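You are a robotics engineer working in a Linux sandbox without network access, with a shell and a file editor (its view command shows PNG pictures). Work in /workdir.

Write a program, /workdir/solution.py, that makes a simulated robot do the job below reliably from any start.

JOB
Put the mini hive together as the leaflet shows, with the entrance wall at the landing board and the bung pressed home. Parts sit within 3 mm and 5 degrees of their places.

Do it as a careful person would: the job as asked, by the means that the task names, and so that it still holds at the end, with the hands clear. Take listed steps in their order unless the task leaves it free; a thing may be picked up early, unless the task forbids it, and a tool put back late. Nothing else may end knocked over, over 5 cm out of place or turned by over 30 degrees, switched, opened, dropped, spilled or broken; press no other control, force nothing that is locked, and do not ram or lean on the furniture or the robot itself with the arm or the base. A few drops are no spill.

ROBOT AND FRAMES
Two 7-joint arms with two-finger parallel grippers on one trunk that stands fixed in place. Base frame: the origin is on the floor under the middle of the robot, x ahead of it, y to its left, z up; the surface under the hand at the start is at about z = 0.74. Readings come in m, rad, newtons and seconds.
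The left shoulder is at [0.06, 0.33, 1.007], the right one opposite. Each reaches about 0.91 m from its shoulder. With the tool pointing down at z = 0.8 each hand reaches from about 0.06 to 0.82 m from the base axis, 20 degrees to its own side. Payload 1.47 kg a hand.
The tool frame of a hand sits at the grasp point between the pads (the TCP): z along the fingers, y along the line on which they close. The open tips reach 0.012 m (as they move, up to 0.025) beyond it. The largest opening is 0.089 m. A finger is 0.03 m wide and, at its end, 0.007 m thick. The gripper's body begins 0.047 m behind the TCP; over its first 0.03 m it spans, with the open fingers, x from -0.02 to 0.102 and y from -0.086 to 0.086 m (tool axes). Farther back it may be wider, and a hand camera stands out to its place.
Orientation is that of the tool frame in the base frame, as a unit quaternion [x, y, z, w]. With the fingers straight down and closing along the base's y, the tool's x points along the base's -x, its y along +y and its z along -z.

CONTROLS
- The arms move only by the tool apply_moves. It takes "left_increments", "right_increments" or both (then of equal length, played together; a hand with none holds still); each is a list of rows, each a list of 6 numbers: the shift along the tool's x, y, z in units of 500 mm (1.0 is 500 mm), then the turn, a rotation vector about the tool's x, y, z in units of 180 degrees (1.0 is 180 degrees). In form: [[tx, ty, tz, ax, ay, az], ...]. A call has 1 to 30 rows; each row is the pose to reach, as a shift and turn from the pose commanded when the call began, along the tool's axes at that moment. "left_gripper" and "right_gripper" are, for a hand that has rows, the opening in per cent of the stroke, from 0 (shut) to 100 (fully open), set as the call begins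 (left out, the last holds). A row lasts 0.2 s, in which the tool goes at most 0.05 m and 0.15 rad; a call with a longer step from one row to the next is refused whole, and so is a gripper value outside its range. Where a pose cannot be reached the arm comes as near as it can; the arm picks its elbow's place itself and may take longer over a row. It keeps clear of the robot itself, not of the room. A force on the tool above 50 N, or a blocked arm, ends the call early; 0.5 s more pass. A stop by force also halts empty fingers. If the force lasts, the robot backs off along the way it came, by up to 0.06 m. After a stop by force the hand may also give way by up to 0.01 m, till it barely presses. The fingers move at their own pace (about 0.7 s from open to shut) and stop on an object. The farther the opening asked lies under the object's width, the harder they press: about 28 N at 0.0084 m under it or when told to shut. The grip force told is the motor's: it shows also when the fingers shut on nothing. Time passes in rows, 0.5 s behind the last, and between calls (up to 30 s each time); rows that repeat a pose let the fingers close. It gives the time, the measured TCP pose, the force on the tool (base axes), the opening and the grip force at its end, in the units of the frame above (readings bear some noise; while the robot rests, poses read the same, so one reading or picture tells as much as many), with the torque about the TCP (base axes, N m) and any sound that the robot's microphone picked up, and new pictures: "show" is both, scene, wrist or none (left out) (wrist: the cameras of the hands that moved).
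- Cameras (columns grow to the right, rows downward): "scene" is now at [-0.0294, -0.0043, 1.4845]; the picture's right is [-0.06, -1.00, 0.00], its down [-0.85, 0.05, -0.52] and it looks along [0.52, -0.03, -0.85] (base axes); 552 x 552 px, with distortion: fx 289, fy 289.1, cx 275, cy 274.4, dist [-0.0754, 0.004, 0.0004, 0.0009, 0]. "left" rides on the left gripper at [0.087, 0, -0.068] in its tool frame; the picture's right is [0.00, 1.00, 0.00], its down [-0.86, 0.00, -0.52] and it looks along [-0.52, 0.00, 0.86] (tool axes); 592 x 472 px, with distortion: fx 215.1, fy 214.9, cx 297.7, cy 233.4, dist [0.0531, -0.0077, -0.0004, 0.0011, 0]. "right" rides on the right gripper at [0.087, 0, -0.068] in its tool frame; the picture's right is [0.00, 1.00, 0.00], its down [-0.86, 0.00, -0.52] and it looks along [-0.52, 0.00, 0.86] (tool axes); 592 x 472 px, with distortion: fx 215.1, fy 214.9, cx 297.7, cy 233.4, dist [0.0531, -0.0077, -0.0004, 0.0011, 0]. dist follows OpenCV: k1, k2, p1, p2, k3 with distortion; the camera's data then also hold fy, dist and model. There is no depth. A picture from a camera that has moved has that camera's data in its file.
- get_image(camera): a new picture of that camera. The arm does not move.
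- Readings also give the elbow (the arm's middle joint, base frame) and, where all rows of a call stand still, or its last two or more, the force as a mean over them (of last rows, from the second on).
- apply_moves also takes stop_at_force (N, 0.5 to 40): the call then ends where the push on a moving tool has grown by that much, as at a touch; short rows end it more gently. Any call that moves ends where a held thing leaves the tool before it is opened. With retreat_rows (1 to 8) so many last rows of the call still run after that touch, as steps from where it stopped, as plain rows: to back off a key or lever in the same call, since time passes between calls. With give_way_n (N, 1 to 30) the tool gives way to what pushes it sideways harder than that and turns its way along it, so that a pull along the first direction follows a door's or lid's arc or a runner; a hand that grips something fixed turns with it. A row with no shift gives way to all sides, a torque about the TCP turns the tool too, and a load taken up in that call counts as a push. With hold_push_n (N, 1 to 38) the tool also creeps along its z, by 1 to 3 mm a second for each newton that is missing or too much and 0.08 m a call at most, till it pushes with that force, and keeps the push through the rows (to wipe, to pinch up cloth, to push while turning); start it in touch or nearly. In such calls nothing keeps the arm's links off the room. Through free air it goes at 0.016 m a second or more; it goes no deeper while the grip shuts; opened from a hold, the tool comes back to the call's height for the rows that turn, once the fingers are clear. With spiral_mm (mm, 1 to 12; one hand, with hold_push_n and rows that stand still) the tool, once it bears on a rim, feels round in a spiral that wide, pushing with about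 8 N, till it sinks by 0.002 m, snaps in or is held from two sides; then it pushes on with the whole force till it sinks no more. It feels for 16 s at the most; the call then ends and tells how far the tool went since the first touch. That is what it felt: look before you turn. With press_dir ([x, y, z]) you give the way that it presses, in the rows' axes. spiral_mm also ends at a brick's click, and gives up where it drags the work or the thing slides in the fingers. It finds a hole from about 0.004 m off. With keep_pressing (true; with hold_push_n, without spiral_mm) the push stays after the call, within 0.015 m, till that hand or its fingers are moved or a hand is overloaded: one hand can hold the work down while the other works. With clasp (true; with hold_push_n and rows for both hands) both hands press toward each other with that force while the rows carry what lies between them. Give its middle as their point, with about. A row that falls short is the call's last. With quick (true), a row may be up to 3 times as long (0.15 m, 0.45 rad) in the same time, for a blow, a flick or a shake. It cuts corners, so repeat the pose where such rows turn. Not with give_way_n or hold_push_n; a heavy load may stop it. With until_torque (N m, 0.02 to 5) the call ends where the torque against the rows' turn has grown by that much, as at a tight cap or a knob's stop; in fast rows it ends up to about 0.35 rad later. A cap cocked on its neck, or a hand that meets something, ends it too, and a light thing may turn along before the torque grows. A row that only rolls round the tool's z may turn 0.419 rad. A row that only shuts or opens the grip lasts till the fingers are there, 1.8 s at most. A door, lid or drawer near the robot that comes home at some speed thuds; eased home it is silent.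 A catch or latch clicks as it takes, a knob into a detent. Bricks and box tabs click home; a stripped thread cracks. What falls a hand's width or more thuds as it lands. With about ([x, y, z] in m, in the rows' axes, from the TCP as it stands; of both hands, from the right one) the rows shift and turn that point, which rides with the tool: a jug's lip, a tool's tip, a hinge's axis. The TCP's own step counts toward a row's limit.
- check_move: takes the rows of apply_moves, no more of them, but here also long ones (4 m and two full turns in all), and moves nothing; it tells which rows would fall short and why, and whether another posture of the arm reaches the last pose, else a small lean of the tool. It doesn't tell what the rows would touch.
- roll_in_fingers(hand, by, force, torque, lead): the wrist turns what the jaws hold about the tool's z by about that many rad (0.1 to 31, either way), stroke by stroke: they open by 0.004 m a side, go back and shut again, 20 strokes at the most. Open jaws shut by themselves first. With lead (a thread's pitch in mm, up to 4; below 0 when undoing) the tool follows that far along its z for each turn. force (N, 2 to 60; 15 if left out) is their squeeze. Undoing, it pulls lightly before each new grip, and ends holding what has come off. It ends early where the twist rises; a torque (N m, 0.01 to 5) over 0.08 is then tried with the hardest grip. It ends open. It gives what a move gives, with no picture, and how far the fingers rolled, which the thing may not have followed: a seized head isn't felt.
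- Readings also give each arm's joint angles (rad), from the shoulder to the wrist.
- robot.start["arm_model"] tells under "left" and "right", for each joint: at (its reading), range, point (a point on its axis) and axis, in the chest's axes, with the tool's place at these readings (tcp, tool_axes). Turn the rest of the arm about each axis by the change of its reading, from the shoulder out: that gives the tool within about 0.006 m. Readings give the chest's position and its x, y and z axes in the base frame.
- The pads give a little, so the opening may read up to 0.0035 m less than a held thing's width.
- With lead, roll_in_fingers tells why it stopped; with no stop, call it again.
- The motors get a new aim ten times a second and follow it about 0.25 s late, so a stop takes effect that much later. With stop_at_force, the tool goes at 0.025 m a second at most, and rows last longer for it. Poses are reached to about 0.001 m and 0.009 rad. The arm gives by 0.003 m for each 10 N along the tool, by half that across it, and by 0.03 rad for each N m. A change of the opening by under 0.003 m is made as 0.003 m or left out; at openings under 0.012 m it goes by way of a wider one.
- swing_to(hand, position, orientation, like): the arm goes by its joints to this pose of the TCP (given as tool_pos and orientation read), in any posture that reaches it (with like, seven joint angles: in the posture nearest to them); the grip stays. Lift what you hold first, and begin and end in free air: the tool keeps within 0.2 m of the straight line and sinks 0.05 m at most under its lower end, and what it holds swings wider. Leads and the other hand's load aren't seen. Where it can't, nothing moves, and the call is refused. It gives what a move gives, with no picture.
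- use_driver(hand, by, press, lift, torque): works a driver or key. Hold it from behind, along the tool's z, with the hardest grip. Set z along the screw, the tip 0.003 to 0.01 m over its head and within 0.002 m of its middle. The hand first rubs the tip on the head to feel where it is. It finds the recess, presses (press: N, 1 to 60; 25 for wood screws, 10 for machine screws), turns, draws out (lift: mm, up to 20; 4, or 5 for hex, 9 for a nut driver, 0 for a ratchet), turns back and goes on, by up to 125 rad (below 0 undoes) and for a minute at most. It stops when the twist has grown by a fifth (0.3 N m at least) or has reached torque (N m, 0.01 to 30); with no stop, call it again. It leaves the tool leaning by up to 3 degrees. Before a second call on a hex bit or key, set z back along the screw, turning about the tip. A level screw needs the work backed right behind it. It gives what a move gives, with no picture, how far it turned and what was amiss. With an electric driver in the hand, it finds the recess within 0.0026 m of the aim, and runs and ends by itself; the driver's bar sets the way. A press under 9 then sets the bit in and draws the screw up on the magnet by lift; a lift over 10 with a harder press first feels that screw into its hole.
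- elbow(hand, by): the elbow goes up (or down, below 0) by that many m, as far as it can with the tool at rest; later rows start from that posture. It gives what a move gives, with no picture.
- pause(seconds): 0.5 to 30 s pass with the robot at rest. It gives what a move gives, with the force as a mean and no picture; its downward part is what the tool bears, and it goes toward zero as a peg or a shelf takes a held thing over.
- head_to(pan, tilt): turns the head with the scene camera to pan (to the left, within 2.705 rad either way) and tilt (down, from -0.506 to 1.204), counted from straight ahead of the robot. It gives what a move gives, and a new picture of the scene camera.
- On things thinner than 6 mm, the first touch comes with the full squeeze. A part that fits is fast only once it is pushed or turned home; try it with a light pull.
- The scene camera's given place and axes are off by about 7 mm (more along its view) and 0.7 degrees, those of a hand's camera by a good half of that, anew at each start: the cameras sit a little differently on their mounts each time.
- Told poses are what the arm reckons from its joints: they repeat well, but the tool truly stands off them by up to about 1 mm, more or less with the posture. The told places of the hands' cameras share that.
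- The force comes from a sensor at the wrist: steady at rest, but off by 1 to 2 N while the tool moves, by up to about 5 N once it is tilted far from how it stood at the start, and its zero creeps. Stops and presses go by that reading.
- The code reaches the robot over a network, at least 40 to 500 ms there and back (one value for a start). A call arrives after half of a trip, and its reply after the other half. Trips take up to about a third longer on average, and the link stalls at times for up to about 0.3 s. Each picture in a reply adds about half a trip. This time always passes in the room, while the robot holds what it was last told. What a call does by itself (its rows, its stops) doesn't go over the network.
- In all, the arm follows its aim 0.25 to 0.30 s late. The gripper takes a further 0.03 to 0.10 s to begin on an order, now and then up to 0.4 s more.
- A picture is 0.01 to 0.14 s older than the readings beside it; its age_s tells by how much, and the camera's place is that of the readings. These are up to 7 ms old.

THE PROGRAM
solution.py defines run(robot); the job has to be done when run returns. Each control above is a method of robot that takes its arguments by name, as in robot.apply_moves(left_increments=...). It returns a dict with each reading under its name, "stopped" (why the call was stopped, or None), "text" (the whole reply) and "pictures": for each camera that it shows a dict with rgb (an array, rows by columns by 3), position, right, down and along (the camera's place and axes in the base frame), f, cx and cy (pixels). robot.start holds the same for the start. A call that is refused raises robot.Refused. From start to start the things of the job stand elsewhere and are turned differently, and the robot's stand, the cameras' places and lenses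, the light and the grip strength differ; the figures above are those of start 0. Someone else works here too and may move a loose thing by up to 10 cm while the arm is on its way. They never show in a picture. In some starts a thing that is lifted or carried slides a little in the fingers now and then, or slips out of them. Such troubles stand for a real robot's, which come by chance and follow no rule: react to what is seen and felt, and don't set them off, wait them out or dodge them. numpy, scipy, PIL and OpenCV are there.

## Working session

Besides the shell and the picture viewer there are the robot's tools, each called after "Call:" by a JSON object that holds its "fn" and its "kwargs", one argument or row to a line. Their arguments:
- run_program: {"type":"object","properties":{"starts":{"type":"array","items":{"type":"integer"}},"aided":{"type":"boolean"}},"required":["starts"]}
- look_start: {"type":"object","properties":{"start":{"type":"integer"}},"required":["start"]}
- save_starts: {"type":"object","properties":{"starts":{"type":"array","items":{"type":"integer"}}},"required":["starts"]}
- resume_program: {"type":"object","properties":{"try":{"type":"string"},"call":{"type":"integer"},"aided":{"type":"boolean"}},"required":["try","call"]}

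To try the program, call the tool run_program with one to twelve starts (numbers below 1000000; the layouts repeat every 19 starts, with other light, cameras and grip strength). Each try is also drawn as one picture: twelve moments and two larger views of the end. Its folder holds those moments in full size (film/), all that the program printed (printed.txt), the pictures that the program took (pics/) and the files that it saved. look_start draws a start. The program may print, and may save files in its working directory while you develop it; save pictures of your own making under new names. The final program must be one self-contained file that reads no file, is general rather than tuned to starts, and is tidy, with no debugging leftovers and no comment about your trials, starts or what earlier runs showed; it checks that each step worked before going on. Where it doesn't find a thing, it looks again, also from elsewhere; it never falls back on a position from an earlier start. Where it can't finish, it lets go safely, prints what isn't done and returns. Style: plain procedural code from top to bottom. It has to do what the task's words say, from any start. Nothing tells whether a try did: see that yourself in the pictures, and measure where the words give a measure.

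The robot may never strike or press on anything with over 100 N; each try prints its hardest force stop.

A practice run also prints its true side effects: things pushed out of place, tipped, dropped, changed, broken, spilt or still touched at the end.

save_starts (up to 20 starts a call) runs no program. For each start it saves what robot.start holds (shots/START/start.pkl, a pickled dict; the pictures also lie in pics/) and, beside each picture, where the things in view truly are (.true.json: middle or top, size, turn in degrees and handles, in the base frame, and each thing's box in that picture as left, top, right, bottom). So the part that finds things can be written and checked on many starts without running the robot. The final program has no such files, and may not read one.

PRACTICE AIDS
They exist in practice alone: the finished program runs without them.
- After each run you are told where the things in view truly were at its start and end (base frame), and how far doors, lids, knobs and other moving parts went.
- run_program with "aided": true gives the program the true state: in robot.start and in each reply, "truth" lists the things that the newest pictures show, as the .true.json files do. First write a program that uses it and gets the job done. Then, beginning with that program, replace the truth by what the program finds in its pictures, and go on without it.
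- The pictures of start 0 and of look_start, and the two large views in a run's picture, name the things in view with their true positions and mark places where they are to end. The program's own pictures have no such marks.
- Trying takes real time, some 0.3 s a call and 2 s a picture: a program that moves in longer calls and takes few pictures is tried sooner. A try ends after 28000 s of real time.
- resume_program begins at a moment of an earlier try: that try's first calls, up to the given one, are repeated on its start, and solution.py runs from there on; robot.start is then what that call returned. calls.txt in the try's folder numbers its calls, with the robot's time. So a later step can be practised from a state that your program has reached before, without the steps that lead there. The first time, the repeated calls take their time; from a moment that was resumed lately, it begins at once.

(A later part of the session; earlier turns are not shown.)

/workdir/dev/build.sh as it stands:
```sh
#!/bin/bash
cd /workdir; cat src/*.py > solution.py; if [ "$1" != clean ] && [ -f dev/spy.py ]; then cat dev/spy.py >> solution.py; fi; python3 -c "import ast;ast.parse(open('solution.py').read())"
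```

```bash
cd /workdir; cat src/f_motion.py src/g_look.py
```

```text
# ---------------------------------------------------------------- moving

class Mishap(Exception):
    """A step went wrong."""


def tool_of(job, hand):
    tool = shift(*job["reading"][hand + "_tool_pos"])
    tool[:3, :3] = Rotation.from_quat(job["reading"][hand + "_orientation"]).as_matrix()
    return tool


def opening_of(job, hand):
    return job["reading"][hand + "_gripper_width"]


def move(job, hand, poses, **options):
    """Take the tool through these poses, a row each. Returns why it stopped early, or None."""
    for k in range(0, len(poses), 30):
        rows = [(twist_between(job["aim"][hand], p) / np.repeat((0.5, np.pi), 3)).tolist() for p in poses[k:k + 30]]
        job["reading"] = job["robot"].apply_moves(**{hand + "_increments": rows}, **options)
        job["snapped"] |= "snap" in job["reading"]["text"]
        # Rows count from the commanded pose, which is not told: it is the last row, unless the tool stands clearly off that.
        last = poses[k:k + 30][-1]
        errors = error_between(last, tool_of(job, hand))
        job["aim"][hand] = nudged(last, errors * (abs(errors) > np.repeat((0.8 * MM, 0.45 * DEG), 3)))
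        if job["reading"]["stopped"]:
            return job["reading"]["stopped"]
    return None


def line(start, end, step, turn_step=0.12):
    """Poses along a straight line, after start and up to end."""
    errors = error_between(start, end)
    count = int(max(np.linalg.norm(errors[:3]) / step, np.linalg.norm(errors[3:]) / turn_step) - 1e-6) + 1
    return [between(start[None], end[None], k / count)[0] for k in range(1, count + 1)]


def reach_for(job, hand, goal, step=0.04, via=None):
    """Go straight to a pose, or by way of another, with nothing in the way. False if the arm falls short."""
    start = job["aim"][hand]
    poses = line(start, goal, step) if via is None else line(start, via, step) + line(via, goal, step)
    stopped = move(job, hand, poses)
    if not stopped and apart(job["aim"][hand], goal, 1.6, 0.8):
        stopped = move(job, hand, line(job["aim"][hand], goal, step))
    if stopped:
        raise Mishap(f"the {hand} hand was {stopped}")
    return not apart(job["aim"][hand], goal, 7, 3)


def glide(job, hand, goal, step=0.04, via=None):
    if not reach_for(job, hand, goal, step, via):
        raise Mishap(f"the {hand} arm falls short of its goal")


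def set_fingers(job, hand, opening):
    move(job, hand, [job["aim"][hand]], **{hand + "_gripper": float(np.clip(100 * opening / FULL_OPENING, 0, 100))})


def feel(job, hand, goal, step, force):
    """Go straight to a pose, or till the hand feels that force. True at a touch."""
    return move(job, hand, line(job["aim"][hand], goal, step), stop_at_force=force) is not None


def lower(job, hand, height, step, force):
    return feel(job, hand, at_height(job["aim"][hand], height), step, force)


def settle(job, hand, goal, point, length, mm):
    """Bring a point that rides with the tool, and a line of this length through it, within mm of their goal.

    The arm makes no step under about 1 mm or half a degree, but each detour leaves a new small error.
    """
    aim = goal
    for _ in range(8):
        errors = error_between(tool_of(job, hand) @ shift(*point), goal @ shift(*point))
        wrong = abs(errors) * (1, 1, 0, 0, 0, length / 2) > np.array((1, 1, 1, 1, 1, 0.75)) * mm * MM
        if not wrong.any():
            break
        aim = nudged(aim, 0.5 * errors * wrong)
        glide(job, hand, aim, via=nudged(aim, np.sign(errors) * wrong * np.repeat((2.4 * MM, 1.1 * DEG), 3)))


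def rise(job, hand):
    above = at_least(job["world"], job["aim"][hand], travel_height(job))
    if apart(job["aim"][hand], above, 3, 1):
        reach_for(job, hand, above)


def travel(job, hand, goal, posture):
    """Go through free air: straight, or by the joints where a posture is given. False if the arm cannot."""
    if posture is None:
        return reach_for(job, hand, goal)
    orientation = Rotation.from_matrix(goal[:3, :3]).as_quat().tolist()
    try:
        job["reading"] = job["robot"].swing_to(hand=hand, position=goal[:3, 3].tolist(), orientation=orientation, like=posture.tolist())
    except job["robot"].Refused:
        return False
    job["aim"][hand] = tool_of(job, hand)
    if job["reading"]["stopped"]:
        raise Mishap(f"the {hand} arm was stopped: {job['reading']['stopped']}")
    return True


def travel_to_one_of(job, hand, goals, extra):
    """Go to the handiest of these poses, all well above the kit. False if none can be reached."""
    extra = np.array(extra, float)
    for _ in range(4):
        cost, k, posture = best_route(job, hand, np.array(goals)[:, None], extra)
        if np.isfinite(cost) and travel(job, hand, goals[k], posture):
            return True
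        extra[k] = np.inf
    return False


def park(job, hand):
    """Bring a hand out of the other's way and out of the head camera's view."""
    if job["post"][hand] != "parked":
        rise(job, hand)
        spot = shift(0.22, 0.47 * SIDE[hand], 1.08) @ turn(Y * np.pi)
        if not travel_to_one_of(job, hand, [spot @ turn(Z * k * 45 * DEG) for k in range(8)], np.zeros(8)):
            raise Mishap(f"the {hand} hand finds no way to its parking place")
        job["post"][hand] = "parked"


def watch(job, hand):
    """Post a hand where its camera sees the hive and the space over it from the side, or else park it."""
    if job["post"][hand] != "watching":
        rise(job, hand)
        hive, side, goals, extra = job["world"]["things"]["hive floor"]["pose"], SIDE[hand], [], []
        for bearing, distance, (lean, spin) in itertools.product((42, 52, 62), (0.35, 0.39), ((20, 50), (30, 45), (40, 55), (50, 30))):
            goals.append(hive @ turn(-Z * side * bearing * DEG) @ shift(x=-distance, z=0.3) @ turn(Y * (180 - lean) * DEG)
                         @ turn(-Z * side * spin * DEG) @ shift(*-CAMERA_SPOT))
            extra.append(((bearing - 48) / 12) ** 2 + 30 * distance)
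        if travel_to_one_of(job, hand, goals, extra):
            set_fingers(job, hand, 0)
            job["post"][hand] = "watching"
        else:
            park(job, hand)


def take_turn(job, hand, wait=park):
    """Give the space over the board to this hand."""
    wait(job, OTHER[hand])
    job["post"][hand] = "working"
    rise(job, hand)


# ---------------------------------------------------------------- looking about

# Views for the left hand, mirrored for the right: the spot on the board, the heading and the slant.
SURVEY = ((0.03, 0.05, -30, 48), (-0.06, 0.16, 0, 10), (0.02, 0.24, 35, 31), (-0.03, 0.1, 95, 20),
          (0.05, 0.05, 60, 31), (0, 0.1, 10, 31), (0.05, 0, -60, 20))


def look(job, camera):
    hands = [(gripper_solids(opening_of(job, hand)) + CAMERA_BODY * (hand != camera), tool_of(job, hand)) for hand in HANDS]
    view = new_view(job["robot"].get_image(camera=camera)["pictures"][camera], camera, hands)
    if camera in HANDS:
        # Counted from the tool's reading, what is seen lies where the tool will find it.
        view["told"][:3, 3] = placed(tool_of(job, camera), CAMERA_SPOT)
    return view


def face(job, hand, target, heading, slant):
    """Turn a hand's camera on a point from about this heading and slant (degrees). False if that is out of reach."""
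    goals, extra = [], []
    for more_heading, more_slant, back in itertools.product((0, -25, 25, -50, 50), (0, -14, 14), (0, 0.05)):
        tool = turn(Z * (heading + more_heading) * DEG) @ turn(Y * (180 + CAMERA_SLANT - slant - more_slant) * DEG)
        sight = tool[:3, :3] @ turn(-Y * CAMERA_SLANT * DEG)[:3, 2]
        lens = tool[:3, :3] @ CAMERA_SPOT
        height = job["world"]["things"]["board"]["pose"][2, 3] + travel_height(job) + lens[2] - target[2]
        tool[:3, 3] = target + sight * height / sight[2] - lens - back * X
        goals.append(tool)
        extra.append((more_heading / 20) ** 2 + (more_slant / 10) ** 2 + 20 * back)
    return travel_to_one_of(job, hand, goals, extra)


def look_at(job, hand, target, heading, slant):
    return look(job, hand) if face(job, hand, target, heading, slant) else None


def find_kit(job):
    """Find the work board roughly, with the head camera."""
    world = {"mount": job["world"]["mount"], "things": {"kit": {"shape": packed_kit()}}}
    poses = [shift(0.5, 0, TABLE_HEIGHT + 0.01) @ turn(Z * a * DEG) for a in range(-30, 31, 3)]
    view = new_view(job["reading"]["pictures"]["scene"], "scene")
    for pan, tilt in ((0, 1.0), (-0.3, 0.9), (0.3, 0.9), (0, 0.7)):
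        if borne_out(search(world, [view], "kit", poses, grid((0.24, 0.36, 0), 0.008), doubt(10, (1, 1, 3))), 0.68):
            return world
        for hand in HANDS:
            glide(job, hand, shift(0.22, 0.47 * SIDE[hand], 1.08) @ turn(Y * np.pi))
        job["reading"] = job["robot"].head_to(pan=pan, tilt=tilt)
        view = look(job, "scene")
    raise Mishap("the kit is not to be seen")


def survey(job):
    """Find the kit, and from several views of it how each hand's camera sits on its mount."""
    world, kit_world = job["world"], find_kit(job)
    kit, views = kit_world["things"]["kit"], []
    kit["pose"] = upright(kit["pose"], TABLE_HEIGHT + 0.01)
    world["things"]["board"] = {"shape": SHAPES["board"], "pose": kit["pose"]}
    for hand in ("right", "left"):
        take_turn(job, hand)
        side, seen = SIDE[hand], 0
        for x, y, heading, slant in SURVEY:
            view = seen < 4 and look_at(job, hand, placed(kit["pose"], np.array([x, y * side, 0.05])), heading * side, slant)
            if not view:
                continue
            known, reach = kit["pose"], 0.02 if views else 0.036
            rating = search(kit_world, [view], "kit", [known @ turn(Z * a * DEG) for a in (-2, 0, 2)], grid((reach, reach, 0.016), 0.004), doubt(10, 1.5), 3, 3)
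            if borne_out(rating, 0.68):
                known = known if views else kit["pose"]
                view["own"] = np.linalg.inv(view["told"]) @ known @ np.linalg.inv(kit["pose"]) @ view["told"]
                views.append(view)
                seen += 1
            kit["pose"] = known
        if seen < 3:
            raise Mishap(f"the {hand} hand's camera does not show the kit")
    fit(kit_world, views, {"kit": doubt(10, 1.5)}, (3, 3, 3), HANDS, [(view, doubt(0.5, 0.07)) for view in views])
    world["things"]["board"]["pose"] = board = upright(kit["pose"], kit["pose"][2, 3])
    world["things"]["hive floor"] = {"shape": SHAPES["hive floor"], "pose": board @ JIG}
    for name, (kind, holder, _) in PARTS.items():
        if holder:
            world["things"][name] = {"shape": SHAPES[kind], "pose": board @ shift(*np.array(holder) * MM)}
    for name in COVERS:
        world["things"][name] = {"shape": SHAPES[name], "pose": board}
        if not borne_out(locate(world, views[1::2], name, board, (0.24, 0.5, 0))):
            find_again(job, name, board)


def locate(world, views, name, spot, reach):
    """Search the pictures for a loose part that rests within reach of a spot; returns how well it fits."""
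    board = world["things"]["board"]["pose"]
    rest = upright(spot, board[2, 3])
    if name == "cork bung":
        poses = [raised(rest, -0.003)] + [raised(rest, 0.007) @ turn(Z * a * DEG) @ turn(Y * tilt * DEG) @ shift(z=-0.0095)
                                          for tilt in (40, 80) for a in range(0, 360, 45)]
        step, firm = 0.005, doubt(8, (20, 20, 1), shift(z=0.01))
    else:
        poses = [rest @ turn(Z * a * DEG) for a in range(0, 360 if len(seats_of(world, name)) == 1 else 180, 5)]
        step, firm = 0.008, doubt((8, 8, 3), (2, 2, 5))
    shifts, size = grid(reach, step), world["things"][name]["shape"]["high"][:2].min()
    shifts = shifts[gap_to(ROOM[:1], placed(np.linalg.inv(board), rest[:3, 3] + shifts)) < 0.015]
    for solids, pose in bodies_of(world, ("board", name)):
        shifts = shifts[gap_to(solids, placed(np.linalg.inv(pose), rest[:3, 3] + 5 * MM * Z + shifts)) > max(size - 0.01, 0.015)]
    rating = search(world, views, name, poses, shifts, firm, 3)
    return find_bung_tilt(world, views) if name == "cork bung" else rating


def find_bung_tilt(world, views):
    """The bung's outline hardly shows its tilt: try many about its middle, and favour those in which it can rest."""
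    bung, middle, results = world["things"]["cork bung"], shift(z=0.0095), []
    spot, corners = shift(*(bung["pose"] @ middle)[:3, 3]), corners_of(bung["shape"]["solids"])
    ground, back = SHAPES["board"]["solids"] + ROOM, np.linalg.inv(world["things"]["board"]["pose"])
    for tilt, heading in [(0, 0), *itertools.product((15, 30, 45, 60, 85), range(0, 360, 45))]:
        bung["pose"] = spot @ turn(Z * heading * DEG) @ turn(Y * tilt * DEG) @ np.linalg.inv(middle)
        share, amount = fit(world, views, {"cork bung": doubt(3, (10, 10, 1) if tilt else 0.1, middle)})["cork bung"]
        afloat = abs(gap_to(ground, placed(back @ bung["pose"], corners)).min())
        results.append(((share - 20 * afloat + 0.04 * (tilt == 0), amount), bung["pose"]))
    rating, bung["pose"] = max(results, key=lambda r: r[0])
    return rating


def find_again(job, name, rested):
    """Look for a part from several sides: around where it was last, then all over the board."""
    world, part = job["world"], job["world"]["things"][name]
    board, last = world["things"]["board"]["pose"], part["pose"]
    for spot, reach in [(upright(last, board[2, 3]), 0.15)] + [(board @ shift(y=y), 0.24) for y in (-0.28, 0, 0.28)]:
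        hand = "left" if spot[1, 3] > 0 else "right"
        take_turn(job, hand)
        set_fingers(job, hand, FULL_OPENING)
        views = list(filter(None, [look_at(job, hand, spot[:3, 3], *angles) for angles in ((0, 12), (-50, 28), (50, 28))]))
        if views and PARTS[name][0] not in PAINTS:
            if borne_out(locate(world, views, name, spot, (reach, reach, 0)), 0.55 if name == "cork bung" else 0.72):
                return
        if views and name != "cork bung" and borne_out(search_tumbled(world, views, name, rested, spot, reach), 0.66, 30):
            return
    part["pose"] = last
    raise Mishap(f"the {name} is not to be seen")
```

```bash
cd /workdir; cp -r src dev/src_027; dev/build.sh clean; wc -l solution.py; python3 -m pyflakes solution.py 2>&1 | head; grep -n "truth\|open(\|pickle" solution.py | head; cat dev/brief.py; cat dev/acc.py; cat dev/spy.py
```

```text
1639 solution.py
python3.13: No module named pyflakes
import sys,re,glob
for d in sorted(sum((glob.glob(f'/workdir/runs/{a}*') for a in sys.argv[1:]),[])):
    L=open(d+'/log.txt').read().split('\n'); out=[]; cur=None
    for l in L:
        b=l[11:].strip()
        if b.startswith('==== STATE'): cur={'n':b.split()[2],'tr':-1,'x':[],'p':''}; out.append(cur); continue
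        if cur is None:
            if b.startswith(('MISHAP','STOP')): print('   ',b)
            continue
        if b.startswith('PLAN'):
            m=re.search(r'(left|right) cost ([\d.]+) lean (\d+)',b); cur['p']+=(m[1][0].upper()+m[3]) if m else '-'
        if b.startswith('off seat'): cur['tr']+=1
        if 'SLID' in b: cur['x'].append(b[b.index('SLID'):])
        if b.startswith(('MISHAP','STOP','NOT HOME')): cur['x'].append(b[:90])
        if b.startswith('TEXT'): cur['x'].append('reach' if 'reach' in b else b[5:40])
    print(d.split('/')[-1],L[-2][:60])
    print('   ',' '.join('%s:%s%s%s'%(c['n'],c['p'],'' if c['tr']==1 else 'x%d'%c['tr'],'' if not c['x'] else '{'+'; '.join(dict.fromkeys(c['x']))+'}') for c in out))
# true errors of installed parts against the true hive floor (aided runs; truth is rounded to 1 mm)
import sys,glob,pickle,collections
import numpy as np
np.set_printoptions(precision=1,suppress=True,linewidth=170)
S={'entrance wall':[(-58,0,74.5)],'plain long wall':[(58,0,74.5)],'short wall':[(0,92,74.5),(0,-92,74.5)],'entrance gate':[(-79.1,0,42)],'wax frame':[(0,y,77) for y in (64,32,0,-32)],'frame feeder':[(0,-64,77)],'crown board':[(0,0,138)],'cork bung':[(0,0,138)],'hive roof':[(0,0,156.5)]}
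E=collections.defaultdict(list)
for d in sorted(sum((glob.glob(f'/workdir/runs/{a}*') for a in sys.argv[1:]),[])):
    R=pickle.load(open(d+'/rec.pkl','rb')); last={}; hive=None
    for r in R:
        T=r['truth'] or []
        for t in T:
            if t['name']=='hive floor': hive=np.array(t['centre'])*1e3+(19.1,0,-63.5); hy=t['yaw']
        for t in T:
            if t['name'] in S and hive is not None:
                for k,s in enumerate(S[t['name']]):
                    e=np.array(t['centre'])*1e3-hive-s
                    if np.linalg.norm(e)<12: last[t['name'],k]=np.r_[e,(t['yaw']-hy+90)%180-90,t.get('tilt',0)]
    for (n,k),e in last.items(): E[n].append(e)
    print(d.split('/')[-1],len(last),' '.join('%s%s'%(n.split()[-1],last[n,0][:3]) for n in ('crown board','cork bung','hive roof') if (n,0) in last),'worst %.1f'%max(np.linalg.norm(e[:3]) for e in last.values()))
for n,v in E.items():
    v=np.array(v); print('%-16s'%n,len(v),'mean',v.mean(0),'sd',v.std(0),'max',abs(v).max(0))


# ======== DEV ONLY ========
import pickle as _pk, time as _tm, os as _os, traceback as _tb
_L = open("log.txt", "w"); _S = {"calls": 0, "job": None, "truth": None, "t": 0, "depth": 0}; _REC = []
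def _log(*a): print("%4d %5.0f" % (_S["calls"], _S["t"]), *a, file=_L, flush=True)
def _tw(a, b):
    t = twist_between(a, b); return "[%.1f %.1f %.1f | %.2f %.2f %.2f]" % (*(t[:3] / MM), *(t[3:] / DEG))
class _Spy:
    def __init__(s, r): s._r = r; s.start = r.start; s.Refused = r.Refused
    def __getattr__(s, k):
        f = getattr(s._r, k)
        def g(**kw):
            _S["calls"] += 1
            try: r = f(**kw)
            except s.Refused as e: _log("   STOP refused", k, str(e)[:200]); raise
            _S["t"] = r.get("t", _S["t"])
            if r.get("truth"): _S["truth"] = r["truth"]
            if k == "swing_to": _log("   swing", kw["hand"])
            if r.get("stopped") and "as much as was asked" not in r["stopped"]: _log("   STOP", k, r["stopped"])
            for ln in r.get("text", "").split("\n"):
                if any(w in ln for w in ("sound", "heard", "reach", "click", "thud", "slid", "slip")): _log("   TEXT", ln[:200])
            return r
        return g
def _wrap(name, after):
    f = globals()[name]
    def g(*a, **k):
        pre = after(None, None, *a, **k) if getattr(after, "pre", 0) else None
        r = f(*a, **k); after(r, pre or {}, *a, **k); return r
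    globals()[name] = g
_fit, _search, _look, _run = fit, search, look, run
def look(job, camera):
    v = _look(job, camera); v["call"] = _S["calls"]; _S["job"] = job; return v
def _rec(world, views, names):
    _REC.append({"poses": {n: t["pose"].copy() for n, t in world["things"].items()}, "mount": dict(world["mount"]), "names": list(names), "truth": _S["truth"], "plan": _S.get("plan"),
                 "views": [{k: v.get(k) for k in ("call", "camera", "own", "blockers", "told")} for v in views]})
def fit(world, views, doubts, *a, **k):
    b = {n: world["things"][n]["pose"] for n in doubts}; r = _fit(world, views, doubts, *a, **k)
    if not _S["depth"]:
        _rec(world, views, doubts)
        for n in doubts: _log("   fit#%d" % (len(_REC) - 1), n, "q%.2f n%d" % r[n], _tw(b[n], world["things"][n]["pose"]))
        for v, _ in k.get("drifts", ()): _log("   own", _tw(np.eye(4), v["own"]))
    return r
def search(world, views, name, *a, **k):
    t = _tm.time(); _S["depth"] += 1; r = _search(world, views, name, *a, **k); _S["depth"] -= 1; _rec(world, views, [name]); p = world["things"][name]["pose"]
    _log("   search#%d" % (len(_REC) - 1), name, "q%.2f n%d" % r, (p[:3, 3] * 1e3).round(1), "yaw %.1f tilt %.1f" % (np.degrees(np.arctan2(p[1, 0], p[0, 0])), np.degrees(np.arccos(min(1, p[2, 2])))), "%.1fs" % (_tm.time() - t))
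    return r
def _a_lower(r, pre, job, hand, goal, step, force):
    rd = job["reading"]; _log("   lower", "TOUCH" if r else "free", "left %.1f" % ((tool_of(job, hand)[2, 3] - goal[2, 3]) / MM), "step %.0f" % (step / MM), "F", rd[hand + "_wrist_force"], "M", rd[hand + "_moment"])
_wrap("feel", _a_lower)
def _a_fing(r, pre, job, hand, o):
    if o < 0.088: _log("   fingers %.1f -> %.1f" % (o / MM, opening_of(job, hand) / MM), "F", job["reading"][hand + "_wrist_force"])
_wrap("set_fingers", _a_fing)
def _a_plan(r, pre, job, name, hand):
    if r is None: return _log("PLAN", name, hand, None)
    T = job["world"]["things"][name]["pose"] @ r["tool"]
    _log("PLAN", name, r["hand"], "cost %.1f lean %.0f" % (r["cost"], np.degrees(np.arccos(np.clip(-T[2, 2], -1, 1)))), "x", T[:3, 0].round(1), "tcp", (r["tool"][:3, 3] / MM).round())
_wrap("plan_setting_in", _a_plan)
def _a_stand(r, pre, job, name, hand):
    _a_plan(r, pre, job, name, hand)
    if r: _log("STAND w%.0f" % (r["width"] / MM), _tw(job["world"]["things"]["board"]["pose"], r["goal"]), "lean %.0f" % np.degrees(np.arccos(np.clip(-(r["goal"] @ r["tool"])[2, 2], -1, 1))))
_wrap("plan_standing_up", _a_stand)
def _quiet(fname, label):
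    f = globals()[fname]
    def g(world, views, *a, **k):
        name = a[0] if a else "cork bung"
        t = _tm.time(); _S["depth"] += 1; r = f(world, views, *a, **k); _S["depth"] -= 1; _rec(world, views, [name]); p = world["things"][name]["pose"]
        sh = world["things"][name]["shape"]; c = placed(p, (sh["low"] + sh["high"]) / 2)
        tr = [x for x in (_S["truth"] or []) if isinstance(x, dict) and "centre" in x]
        near = min(tr, key=lambda x: np.linalg.norm(c - x["centre"]), default=None)
        _log("   %s#%d" % (label, len(_REC) - 1), name, "q%.2f n%d" % r, (c * 1e3).round(1), "yaw %.1f tilt %.1f" % (np.degrees(np.arctan2(p[1, 0], p[0, 0])), np.degrees(np.arccos(np.clip(p[2, 2], -1, 1)))), "%.1fs" % (_tm.time() - t),
             *(("TRUE", near["name"], ((c - near["centre"]) * 1e3).round(1), near.get("tilt")) if near else ()))
        return r
    globals()[fname] = g
_quiet("search_tumbled", "TUMBLED"); _quiet("find_bung_tilt", "bungtilt")
def _a_sight(r, pre, job, name, plan):
    if "_t" not in plan: plan["_t"] = pre["t"]
    _log("   off seat", _tw(seat_near(job["world"], name, plan["goal"]) if plan["to hive"] else plan["goal"], job["world"]["things"][name]["pose"]), "" if pre["t"] is plan["tool"] else "SLID " + _tw(pre["t"], plan["tool"]))
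_a_sight0 = _a_sight
def _a_sight(r, pre, job, name, plan):
    if pre is None: _S["plan"] = {"grip": plan["tool"].copy(), "tool": tool_of(job, plan["hand"])}
    return {"t": plan["tool"]} if pre is None else _a_sight0(r, pre, job, name, plan)
_a_sight.pre = 1
def _a_watch(r, pre, job, hand):
    if _S.get("w") != (hand, job["post"][hand]): _log("WATCH", hand, job["post"][hand], _tw(job["world"]["things"]["hive floor"]["pose"], job["aim"][hand] @ shift(*CAMERA_SPOT)), np.round(job["reading"][hand + "_joint angles"], 1))
    _S["w"] = (hand, job["post"][hand])
_wrap("watch", _a_watch)
_M = Mishap
class Mishap(_M):
    def __init__(s, *a): _M.__init__(s, *a); _log("MISHAP", *a)
_wrap("sight", _a_sight)
def _a_home(r, pre, job, name, *a):
    p = job["world"]["things"][name]["pose"]; s = seat_near(job["world"], name, p)
    if name == "cork bung": c = job["world"]["things"]["crown board"]["pose"]; _log("   crown after press", _tw(seat_near(job["world"], "crown board", c), c))
    _log("HOME" if r and not apart(s, p, 2.5, 3) else "NOT HOME", name, _tw(s, p))
_wrap("seen_on_hive", _a_home)
def _a_survey(r, pre, job):
    for c in HANDS: _log("mount", c, _tw(np.eye(4), job["world"]["mount"][c]))
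    _log("board", _tw(np.eye(4), job["world"]["things"]["board"]["pose"]))
_wrap("survey", _a_survey)
_install, _survey = install, survey
_STATE = None
#STATE#
def install(job, name):
    if _STATE and name in _STATE["done"]: return True
    st = {k: v for k, v in job.items() if k not in ("robot", "reading", "world")}
    st["poses"] = {n: t["pose"] for n, t in job["world"]["things"].items()}; st["mount"] = job["world"]["mount"]; st["call"] = _S["calls"]
    st["start"] = {k: v for k, v in job["robot"].start.items() if k not in ("pictures", "truth")}
    _pk.dump(st, open("state_%d.pkl" % list(PARTS).index(name), "wb")); _log("==== STATE", list(PARTS).index(name), name)
    return _install(job, name)
_DROP = {}
#DROP#
_take = take
def take(job, name, plan):
    _take(job, name, plan)
    rng = _S.setdefault("rng", np.random.default_rng(int(abs(job["robot"].start["left_tool_pos"][0]) * 1e4) + _DROP.get("seed", 0)))
    if rng.random() >= _DROP.pop(name, 0): return
    hand = plan["hand"]; here = job["aim"][hand]; to = at_height(plan["goal"] @ plan["tool"], plan["lift"])
    if rng.random() < 0.5:
        down = rng.uniform(0.0, 0.3) * carry_height(name); glide(job, hand, raised(here, -down)); how = "lift -%.0f" % (down / MM)
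    else:
        d = rng.uniform(0.01, 0.1); glide(job, hand, between(here[None], to[None], min(1, d / np.linalg.norm((to - here)[:3, 3])))[0]); how = "traverse %.0f" % (d / MM)
    set_fingers(job, hand, plan["width"] + 0.002); job["robot"].pause(seconds=1.0); set_fingers(job, hand, plan["width"] + 0.006)
    raise Mishap("DROPPED %s %s" % (name, how))
if "skip" in _DROP:
    _inst2 = install
    def install(job, name):
        try: return _inst2(job, name)
        except _M as e:
            _log("GAVE UP", name, e)
            if name in ("entrance wall", "plain long wall", "crown board"): raise
def survey(job):
    if not _STATE: return _survey(job)
    job["world"]["things"] = {n: {"shape": SHAPES[PARTS[n][0] if n in PARTS else n], "pose": p} for n, p in _STATE["poses"].items()}
    job["world"]["mount"] = _STATE["mount"]; job["aim"] = _STATE["aim"]; job["post"] = _STATE["post"]; _S["calls"] = _STATE["call"]
def run(robot):
    spy = _Spy(robot)
    if _STATE: spy.start = {**_STATE["start"], **robot.start}
    t = _tm.time()
    try: _run(spy)
    finally:
        _log("real %.0f s, cpu %.0f s" % (_tm.time() - t, _tm.process_time())); _pk.dump(_REC, open("rec.pkl", "wb"))
```

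```bash
cd /workdir; ls runs | tail -3; grep -c "DEV ONLY" solution.py; wc -l solution.py
```

```text
027_start79
027_start86
027_start90
0
1639 solution.py
```

Call:
{"fn": "run_program", "kwargs": {
  "starts": [95,96,97,98,99,100,101,102,103,104,105,106],
  "aided": false
}}

```text
start 95: the program ran to its end; ended at 778 s after 476 calls; force stops 0; side effects: none; picture: runs/028_start95/film.png
truly, at the start (base frame, m): entrance wall middle [0.474, 0.185, 0.802], turned -90.0 degrees; short wall middle [0.51, 0.363, 0.802], turned -90.0 degrees; plain long wall middle [0.546, 0.185, 0.802], turned 90.0 degrees; short wall middle [0.51, 0.311, 0.802], turned -90.0 degrees; wax frame middle [0.325, 0.355, 0.797], turned -90.0 degrees; wax frame middle [0.325, 0.299, 0.797], turned -90.0 degrees; wax frame middle [0.325, 0.243, 0.797], turned -90.0 degrees; wax frame middle [0.325, 0.187, 0.797], turned -90.0 degrees; frame feeder middle [0.325, 0.131, 0.797], turned -90.0 degrees; entrance gate middle [0.295, -0.01, 0.77], turned -90.0 degrees; crown board middle [0.295, -0.324, 0.761], turned 95.0 degrees; hive roof middle [0.51, -0.34, 0.791], turned -90.0 degrees; cork bung middle [0.233, -0.179, 0.756], turned 111.0 degrees; hive floor middle [0.471, -0.05, 0.813], turned -90.0 degrees; mini hive work board middle [0.42, -0.05, 0.753], turned -90.0 degrees; mini hive leaflet middle [0.772, -0.25, 0.873], turned -80.0 degrees
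truly, at the end (base frame, m): entrance wall middle [0.432, -0.049, 0.824], turned -90.0 degrees; short wall middle [0.49, 0.042, 0.824], turned -90.0 degrees; short wall middle [0.491, -0.141, 0.824], turned -90.0 degrees; entrance gate middle [0.411, -0.05, 0.792], turned -90.0 degrees; hive roof middle [0.49, -0.049, 0.906], turned -90.0 degrees
Starting over: the left arm falls short of its goal.
The hive is built.

start 96: the program ran to its end; ended at 276 s after 147 calls; force stops 0; side effects: none; picture: runs/028_start96/film.png
truly, at the start (base frame, m): entrance wall middle [0.474, 0.035, 0.802], turned -90.0 degrees; short wall middle [0.51, 0.213, 0.802], turned -90.0 degrees; plain long wall middle [0.546, 0.035, 0.802], turned 90.0 degrees; short wall middle [0.51, 0.161, 0.802], turned -90.0 degrees; wax frame middle [0.325, 0.205, 0.797], turned -90.0 degrees; wax frame middle [0.325, 0.149, 0.797], turned -90.0 degrees; wax frame middle [0.325, 0.093, 0.797], turned -90.0 degrees; wax frame middle [0.325, 0.037, 0.797], turned -90.0 degrees; frame feeder middle [0.325, -0.019, 0.797], turned -90.0 degrees; entrance gate middle [0.295, -0.16, 0.77], turned -90.0 degrees; crown board middle [0.323, -0.49, 0.761], turned -90.0 degrees; hive roof middle [0.51, -0.49, 0.791], turned -90.0 degrees; cork bung middle [0.269, -0.287, 0.759], turned 142.0 degrees; hive floor middle [0.471, -0.2, 0.813], turned -90.0 degrees; mini hive work board middle [0.42, -0.2, 0.753], turned -90.0 degrees; little blue t-shirt middle [0.736, 0.183, 0.775], its own corners (two of the hem, then the upper outer ends) [[0.661, 0.185, 0.742], [0.727, 0.19, 0.741], [0.789, 0.092, 0.741], [0.678, 0.265, 0.741]], the middle of its top edge [0.826, 0.16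, 0.742], 21% lying open
truly, at the end (base frame, m): entrance wall middle [0.432, -0.201, 0.824], turned -90.0 degrees; short wall middle [0.486, -0.015, 0.771], turned -3.0 degrees; plain long wall middle [0.548, -0.201, 0.824], turned 90.0 degrees; short wall middle [0.49, -0.292, 0.824], turned -90.0 degrees; wax frame middle [0.325, 0.205, 0.797], turned -90.0 degrees; wax frame middle [0.325, 0.149, 0.797], turned -90.0 degrees; wax frame middle [0.325, 0.093, 0.797], turned -90.0 degrees; wax frame middle [0.325, 0.037, 0.797], turned -90.0 degrees; frame feeder middle [0.325, -0.019, 0.797], turned -90.0 degrees; entrance gate middle [0.295, -0.16, 0.77], turned -90.0 degrees; crown board middle [0.323, -0.49, 0.761], turned -90.0 degrees; hive roof middle [0.51, -0.49, 0.791], turned -90.0 degrees; cork bung middle [0.269, -0.287, 0.759], turned 142.0 degrees
Starting over: the left hand was stopped in row 12 (left hand): the held thing left the tool; the commanded pose is now the measured one.
Stopped: the second short wall is out of reach. Not put in: second short wall, entrance gate, first wax frame, second wax frame, third wax frame, fourth wax frame, frame feeder, crown board, cork bung, hive roof.

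start 97: the program ran to its end; ended at 768 s after 444 calls; force stops 0; side effects: none; picture: runs/028_start97/film.png
truly, at the start (base frame, m): entrance wall middle [0.524, 0.185, 0.802], turned -90.0 degrees; short wall middle [0.56, 0.363, 0.802], turned -90.0 degrees; plain long wall middle [0.596, 0.185, 0.802], turned 90.0 degrees; short wall middle [0.56, 0.311, 0.802], turned -90.0 degrees; wax frame middle [0.375, 0.355, 0.797], turned -90.0 degrees; wax frame middle [0.375, 0.299, 0.797], turned -90.0 degrees; wax frame middle [0.375, 0.243, 0.797], turned -90.0 degrees; wax frame middle [0.375, 0.187, 0.797], turned -90.0 degrees; frame feeder middle [0.375, 0.131, 0.797], turned -90.0 degrees; entrance gate middle [0.345, -0.01, 0.77], turned -90.0 degrees; crown board middle [0.373, -0.34, 0.761], turned -90.0 degrees; hive roof middle [0.56, -0.34, 0.791], turned -90.0 degrees; cork bung middle [0.307, -0.168, 0.759], turned -53.0 degrees; hive floor middle [0.521, -0.05, 0.813], turned -90.0 degrees; mini hive work board middle [0.47, -0.05, 0.753], turned -90.0 degrees
truly, at the end (base frame, m): entrance wall middle [0.483, -0.049, 0.824], turned -90.0 degrees; short wall middle [0.541, 0.043, 0.824], turned -90.0 degrees; short wall middle [0.541, -0.141, 0.824], turned -90.0 degrees; entrance gate middle [0.462, -0.05, 0.792], turned -91.0 degrees; hive roof middle [0.541, -0.05, 0.906], turned -90.0 degrees
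The hive is built.

start 98: the program ran to its end; ended at 652 s after 427 calls; force stops 0; side effects: none; picture: runs/028_start98/film.png
truly, at the start (base frame, m): entrance wall middle [0.474, 0.035, 0.802], turned -90.0 degrees; short wall middle [0.51, 0.213, 0.802], turned -90.0 degrees; plain long wall middle [0.546, 0.035, 0.802], turned 90.0 degrees; short wall middle [0.51, 0.161, 0.802], turned -90.0 degrees; wax frame middle [0.325, 0.205, 0.797], turned -90.0 degrees; wax frame middle [0.325, 0.149, 0.797], turned -90.0 degrees; wax frame middle [0.325, 0.093, 0.797], turned -90.0 degrees; wax frame middle [0.325, 0.037, 0.797], turned -90.0 degrees; frame feeder middle [0.325, -0.019, 0.797], turned -90.0 degrees; entrance gate middle [0.295, -0.16, 0.77], turned -90.0 degrees; crown board middle [0.323, -0.49, 0.761], turned -90.0 degrees; hive roof middle [0.51, -0.49, 0.791], turned -90.0 degrees; cork bung middle [0.331, -0.301, 0.759], turned -108.0 degrees; hive floor middle [0.471, -0.2, 0.813], turned -90.0 degrees; mini hive leaflet middle [0.774, -0.431, 0.873], turned -97.0 degrees; little blue t-shirt middle [0.736, 0.183, 0.775], its own corners (two of the hem, then the upper outer ends) [[0.661, 0.184, 0.742], [0.727, 0.19, 0.741], [0.789, 0.091, 0.741], [0.678, 0.265, 0.741]], the middle of its top edge [0.826, 0.16, 0.742], 21% lying open
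truly, at the end (base frame, m): entrance wall middle [0.433, -0.2, 0.824], turned -90.0 degrees; short wall middle [0.49, -0.108, 0.824], turned -90.0 degrees; short wall middle [0.492, -0.292, 0.824], turned -90.0 degrees; entrance gate middle [0.412, -0.201, 0.792], turned -89.0 degrees; hive roof middle [0.49, -0.2, 0.906], turned -89.0 degrees
The hive is built.

start 99: the program ran to its end; ended at 922 s after 525 calls; force stops 0; side effects: none; picture: runs/028_start99/film.png
truly, at the start (base frame, m): entrance wall middle [0.624, 0.085, 0.802], turned -90.0 degrees; short wall middle [0.66, 0.263, 0.802], turned -90.0 degrees; plain long wall middle [0.696, 0.085, 0.802], turned 90.0 degrees; short wall middle [0.66, 0.211, 0.802], turned -90.0 degrees; wax frame middle [0.475, 0.255, 0.797], turned -90.0 degrees; wax frame middle [0.475, 0.199, 0.797], turned -90.0 degrees; wax frame middle [0.475, 0.143, 0.797], turned -90.0 degrees; wax frame middle [0.475, 0.087, 0.797], turned -90.0 degrees; frame feeder middle [0.475, 0.031, 0.797], turned -90.0 degrees; entrance gate middle [0.445, -0.11, 0.77], turned -90.0 degrees; crown board middle [0.473, -0.44, 0.761], turned -90.0 degrees; hive roof middle [0.66, -0.44, 0.791], turned -90.0 degrees; cork bung middle [0.475, -0.246, 0.759], turned -152.0 degrees; mini hive work board middle [0.57, -0.15, 0.753], turned -90.0 degrees; hive floor middle [0.621, -0.15, 0.813], turned -90.0 degrees
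truly, at the end (base frame, m): entrance wall middle [0.583, -0.149, 0.824], turned -90.0 degrees; short wall middle [0.64, -0.058, 0.824], turned -90.0 degrees; short wall middle [0.64, -0.242, 0.824], turned -90.0 degrees; entrance gate middle [0.561, -0.151, 0.792], turned -90.0 degrees; hive roof middle [0.639, -0.149, 0.906], turned -90.0 degrees
Starting over: the left hand was stopped in row 5 (left hand): the held thing left the tool; the commanded pose is now the measured one.
Starting over: the left hand was stopped in row 5 (left hand): the held thing left the tool; the commanded pose is now the measured one.
The hive is built.

start 100: the program ran to its end; ended at 831 s after 456 calls; force stops 0; side effects: none; picture: runs/028_start100/film.png
truly, at the start (base frame, m): entrance wall middle [0.624, 0.135, 0.802], turned -90.0 degrees; short wall middle [0.66, 0.313, 0.802], turned -90.0 degrees; plain long wall middle [0.696, 0.135, 0.802], turned 90.0 degrees; short wall middle [0.66, 0.261, 0.802], turned -90.0 degrees; wax frame middle [0.475, 0.305, 0.797], turned -90.0 degrees; wax frame middle [0.475, 0.249, 0.797], turned -90.0 degrees; wax frame middle [0.475, 0.193, 0.797], turned -90.0 degrees; wax frame middle [0.475, 0.137, 0.797], turned -90.0 degrees; frame feeder middle [0.475, 0.081, 0.797], turned -90.0 degrees; entrance gate middle [0.445, -0.06, 0.77], turned -90.0 degrees; crown board middle [0.473, -0.39, 0.761], turned -90.0 degrees; hive roof middle [0.66, -0.39, 0.791], turned -90.0 degrees; cork bung middle [0.399, -0.201, 0.759], turned -39.0 degrees; mini hive work board middle [0.57, -0.1, 0.753], turned -90.0 degrees; hive floor middle [0.621, -0.1, 0.813], turned -90.0 degrees
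truly, at the end (base frame, m): entrance wall middle [0.583, -0.099, 0.824], turned -90.0 degrees; short wall middle [0.64, -0.008, 0.824], turned -90.0 degrees; short wall middle [0.641, -0.192, 0.824], turned -90.0 degrees; entrance gate middle [0.561, -0.1, 0.792], turned -90.0 degrees; hive roof middle [0.64, -0.099, 0.906], turned -90.0 degrees
The hive is built.

start 101: the program ran to its end; ended at 643 s after 446 calls; force stops 0; side effects: none; picture: runs/028_start101/film.png
truly, at the start (base frame, m): entrance wall middle [0.474, 0.035, 0.802], turned -90.0 degrees; short wall middle [0.51, 0.213, 0.802], turned -90.0 degrees; plain long wall middle [0.546, 0.035, 0.802], turned 90.0 degrees; short wall middle [0.51, 0.161, 0.802], turned -90.0 degrees; wax frame middle [0.325, 0.205, 0.797], turned -90.0 degrees; wax frame middle [0.325, 0.149, 0.797], turned -90.0 degrees; wax frame middle [0.325, 0.093, 0.797], turned -90.0 degrees; wax frame middle [0.325, 0.037, 0.797], turned -90.0 degrees; frame feeder middle [0.325, -0.019, 0.797], turned -90.0 degrees; entrance gate middle [0.295, -0.16, 0.77], turned -90.0 degrees; crown board middle [0.334, -0.525, 0.761], turned 90.0 degrees; hive roof middle [0.51, -0.49, 0.791], turned -90.0 degrees; cork bung middle [0.288, -0.343, 0.759], turned 55.0 degrees; hive floor middle [0.471, -0.2, 0.813], turned -90.0 degrees; mini hive work board middle [0.42, -0.2, 0.753], turned -90.0 degrees
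truly, at the end (base frame, m): entrance wall middle [0.433, -0.199, 0.824], turned -90.0 degrees; short wall middle [0.491, -0.107, 0.824], turned -90.0 degrees; short wall middle [0.491, -0.291, 0.824], turned -90.0 degrees; entrance gate middle [0.412, -0.199, 0.792], turned -90.0 degrees; hive roof middle [0.491, -0.199, 0.906], turned -90.0 degrees
The hive is built.

start 102: the program ran to its end; ended at 650 s after 445 calls; force stops 0; side effects: none; picture: runs/028_start102/film.png
truly, at the start (base frame, m): entrance wall middle [0.574, 0.035, 0.802], turned -90.0 degrees; short wall middle [0.61, 0.213, 0.802], turned -90.0 degrees; plain long wall middle [0.646, 0.035, 0.802], turned 90.0 degrees; short wall middle [0.61, 0.161, 0.802], turned -90.0 degrees; wax frame middle [0.425, 0.205, 0.797], turned -90.0 degrees; wax frame middle [0.425, 0.149, 0.797], turned -90.0 degrees; wax frame middle [0.425, 0.093, 0.797], turned -90.0 degrees; wax frame middle [0.425, 0.037, 0.797], turned -90.0 degrees; frame feeder middle [0.425, -0.019, 0.797], turned -90.0 degrees; entrance gate middle [0.395, -0.16, 0.77], turned -90.0 degrees; crown board middle [0.423, -0.49, 0.761], turned -90.0 degrees; hive roof middle [0.61, -0.49, 0.791], turned -90.0 degrees; cork bung middle [0.322, -0.264, 0.749], turned -20.0 degrees; hive floor middle [0.571, -0.2, 0.813], turned -90.0 degrees; mini hive work board middle [0.52, -0.2, 0.753], turned -90.0 degrees
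truly, at the end (base frame, m): entrance wall middle [0.532, -0.199, 0.824], turned -90.0 degrees; short wall middle [0.59, -0.107, 0.824], turned -90.0 degrees; short wall middle [0.59, -0.291, 0.824], turned -90.0 degrees; entrance gate middle [0.51, -0.2, 0.792], turned -90.0 degrees; hive roof middle [0.59, -0.2, 0.906], turned -90.0 degrees
The hive is built.

start 103: the program ran to its end; ended at 841 s after 442 calls; force stops 0; side effects: none; picture: runs/028_start103/film.png
truly, at the start (base frame, m): entrance wall middle [0.524, 0.085, 0.802], turned -90.0 degrees; short wall middle [0.56, 0.263, 0.802], turned -90.0 degrees; plain long wall middle [0.596, 0.085, 0.802], turned 90.0 degrees; short wall middle [0.56, 0.211, 0.802], turned -90.0 degrees; wax frame middle [0.375, 0.255, 0.797], turned -90.0 degrees; wax frame middle [0.375, 0.199, 0.797], turned -90.0 degrees; wax frame middle [0.375, 0.143, 0.797], turned -90.0 degrees; wax frame middle [0.375, 0.087, 0.797], turned -90.0 degrees; frame feeder middle [0.375, 0.031, 0.797], turned -90.0 degrees; entrance gate middle [0.345, -0.11, 0.77], turned -90.0 degrees; crown board middle [0.373, -0.44, 0.761], turned -90.0 degrees; hive roof middle [0.56, -0.44, 0.791], turned -90.0 degrees; cork bung middle [0.39, -0.283, 0.759], turned -47.0 degrees; hive floor middle [0.521, -0.15, 0.813], turned -90.0 degrees; mini hive work board middle [0.47, -0.15, 0.753], turned -90.0 degrees; mini hive leaflet middle [0.791, -0.313, 0.873], turned -92.0 degrees
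truly, at the end (base frame, m): entrance wall middle [0.483, -0.149, 0.824], turned -90.0 degrees; short wall middle [0.541, -0.057, 0.824], turned -90.0 degrees; short wall middle [0.542, -0.242, 0.824], turned -90.0 degrees; entrance gate middle [0.461, -0.149, 0.792], turned -90.0 degrees; hive roof middle [0.541, -0.149, 0.906], turned -90.0 degrees
Starting over: the right hand was stopped in row 4 (right hand): the held thing left the tool; the commanded pose is now the measured one.
The hive is built.

start 104: the program ran to its end; ended at 167 s after 75 calls; force stops 0; side effects: none; picture: runs/028_start104/film.png
truly, at the start (base frame, m): entrance wall middle [0.524, 0.035, 0.802], turned -90.0 degrees; short wall middle [0.56, 0.213, 0.802], turned -90.0 degrees; plain long wall middle [0.596, 0.035, 0.802], turned 90.0 degrees; short wall middle [0.56, 0.161, 0.802], turned -90.0 degrees; wax frame middle [0.375, 0.205, 0.797], turned -90.0 degrees; wax frame middle [0.375, 0.149, 0.797], turned -90.0 degrees; wax frame middle [0.375, 0.093, 0.797], turned -90.0 degrees; wax frame middle [0.375, 0.037, 0.797], turned -90.0 degrees; frame feeder middle [0.375, -0.019, 0.797], turned -90.0 degrees; entrance gate middle [0.345, -0.16, 0.77], turned -90.0 degrees; crown board middle [0.373, -0.49, 0.761], turned -90.0 degrees; hive roof middle [0.56, -0.49, 0.791], turned -90.0 degrees; cork bung middle [0.276, -0.277, 0.751], turned -173.0 degrees; hive floor middle [0.521, -0.2, 0.813], turned -90.0 degrees; mini hive work board middle [0.47, -0.2, 0.753], turned -90.0 degrees
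truly, at the end (base frame, m): entrance wall middle [0.482, -0.2, 0.824], turned -90.0 degrees; short wall middle [0.56, 0.213, 0.802], turned -90.0 degrees; plain long wall middle [0.656, 0.051, 0.763], turned 90.0 degrees; short wall middle [0.56, 0.161, 0.802], turned -90.0 degrees; wax frame middle [0.375, 0.205, 0.797], turned -90.0 degrees; wax frame middle [0.375, 0.149, 0.797], turned -90.0 degrees; wax frame middle [0.375, 0.093, 0.797], turned -90.0 degrees; wax frame middle [0.375, 0.037, 0.797], turned -90.0 degrees; frame feeder middle [0.375, -0.019, 0.797], turned -90.0 degrees; entrance gate middle [0.345, -0.16, 0.77], turned -90.0 degrees; crown board middle [0.373, -0.49, 0.761], turned -90.0 degrees; hive roof middle [0.56, -0.49, 0.791], turned -90.0 degrees; cork bung middle [0.276, -0.277, 0.751], turned -173.0 degrees
Starting over: the left hand was stopped in row 5 (left hand): the held thing left the tool; the commanded pose is now the measured one.
Stopped: the plain long wall is out of reach. Not put in: plain long wall, first short wall, second short wall, entrance gate, first wax frame, second wax frame, third wax frame, fourth wax frame, frame feeder, crown board, cork bung, hive roof.

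start 105: the program ran to its end; ended at 862 s after 480 calls; force stops 0; side effects: none; picture: runs/028_start105/film.png
truly, at the start (base frame, m): entrance wall middle [0.624, 0.035, 0.802], turned -90.0 degrees; short wall middle [0.66, 0.213, 0.802], turned -90.0 degrees; plain long wall middle [0.696, 0.035, 0.802], turned 90.0 degrees; short wall middle [0.66, 0.161, 0.802], turned -90.0 degrees; wax frame middle [0.475, 0.205, 0.797], turned -90.0 degrees; wax frame middle [0.475, 0.149, 0.797], turned -90.0 degrees; wax frame middle [0.475, 0.093, 0.797], turned -90.0 degrees; wax frame middle [0.475, 0.037, 0.797], turned -90.0 degrees; frame feeder middle [0.475, -0.019, 0.797], turned -90.0 degrees; entrance gate middle [0.445, -0.16, 0.77], turned -90.0 degrees; crown board middle [0.473, -0.49, 0.761], turned -90.0 degrees; hive roof middle [0.66, -0.49, 0.791], turned -90.0 degrees; cork bung middle [0.377, -0.304, 0.754], turned -169.0 degrees; mini hive work board middle [0.57, -0.2, 0.753], turned -90.0 degrees; hive floor middle [0.621, -0.2, 0.813], turned -90.0 degrees
truly, at the end (base frame, m): entrance wall middle [0.582, -0.198, 0.824], turned -90.0 degrees; short wall middle [0.641, -0.107, 0.824], turned -90.0 degrees; short wall middle [0.64, -0.291, 0.824], turned -90.0 degrees; entrance gate middle [0.562, -0.199, 0.792], turned -90.0 degrees; hive roof middle [0.64, -0.198, 0.906], turned -90.0 degrees
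The hive is built.

start 106: the program ran to its end; ended at 605 s after 435 calls; force stops 0; side effects: none; picture: runs/028_start106/film.png
truly, at the start (base frame, m): entrance wall middle [0.574, 0.135, 0.802], turned -90.0 degrees; short wall middle [0.61, 0.313, 0.802], turned -90.0 degrees; plain long wall middle [0.646, 0.135, 0.802], turned 90.0 degrees; short wall middle [0.61, 0.261, 0.802], turned -90.0 degrees; wax frame middle [0.425, 0.305, 0.797], turned -90.0 degrees; wax frame middle [0.425, 0.249, 0.797], turned -90.0 degrees; wax frame middle [0.425, 0.193, 0.797], turned -90.0 degrees; wax frame middle [0.425, 0.137, 0.797], turned -90.0 degrees; frame feeder middle [0.425, 0.081, 0.797], turned -90.0 degrees; entrance gate middle [0.395, -0.06, 0.77], turned -90.0 degrees; crown board middle [0.423, -0.39, 0.761], turned -90.0 degrees; hive roof middle [0.61, -0.39, 0.791], turned -90.0 degrees; cork bung middle [0.349, -0.241, 0.759], turned -46.0 degrees; hive floor middle [0.571, -0.1, 0.813], turned -90.0 degrees; mini hive work board middle [0.52, -0.1, 0.753], turned -90.0 degrees
truly, at the end (base frame, m): entrance wall middle [0.533, -0.099, 0.824], turned -90.0 degrees; short wall middle [0.59, -0.008, 0.824], turned -90.0 degrees; short wall middle [0.591, -0.191, 0.824], turned -90.0 degrees; entrance gate middle [0.511, -0.1, 0.792], turned -90.0 degrees; hive roof middle [0.59, -0.099, 0.906], turned -90.0 degrees
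The hive is built.
```

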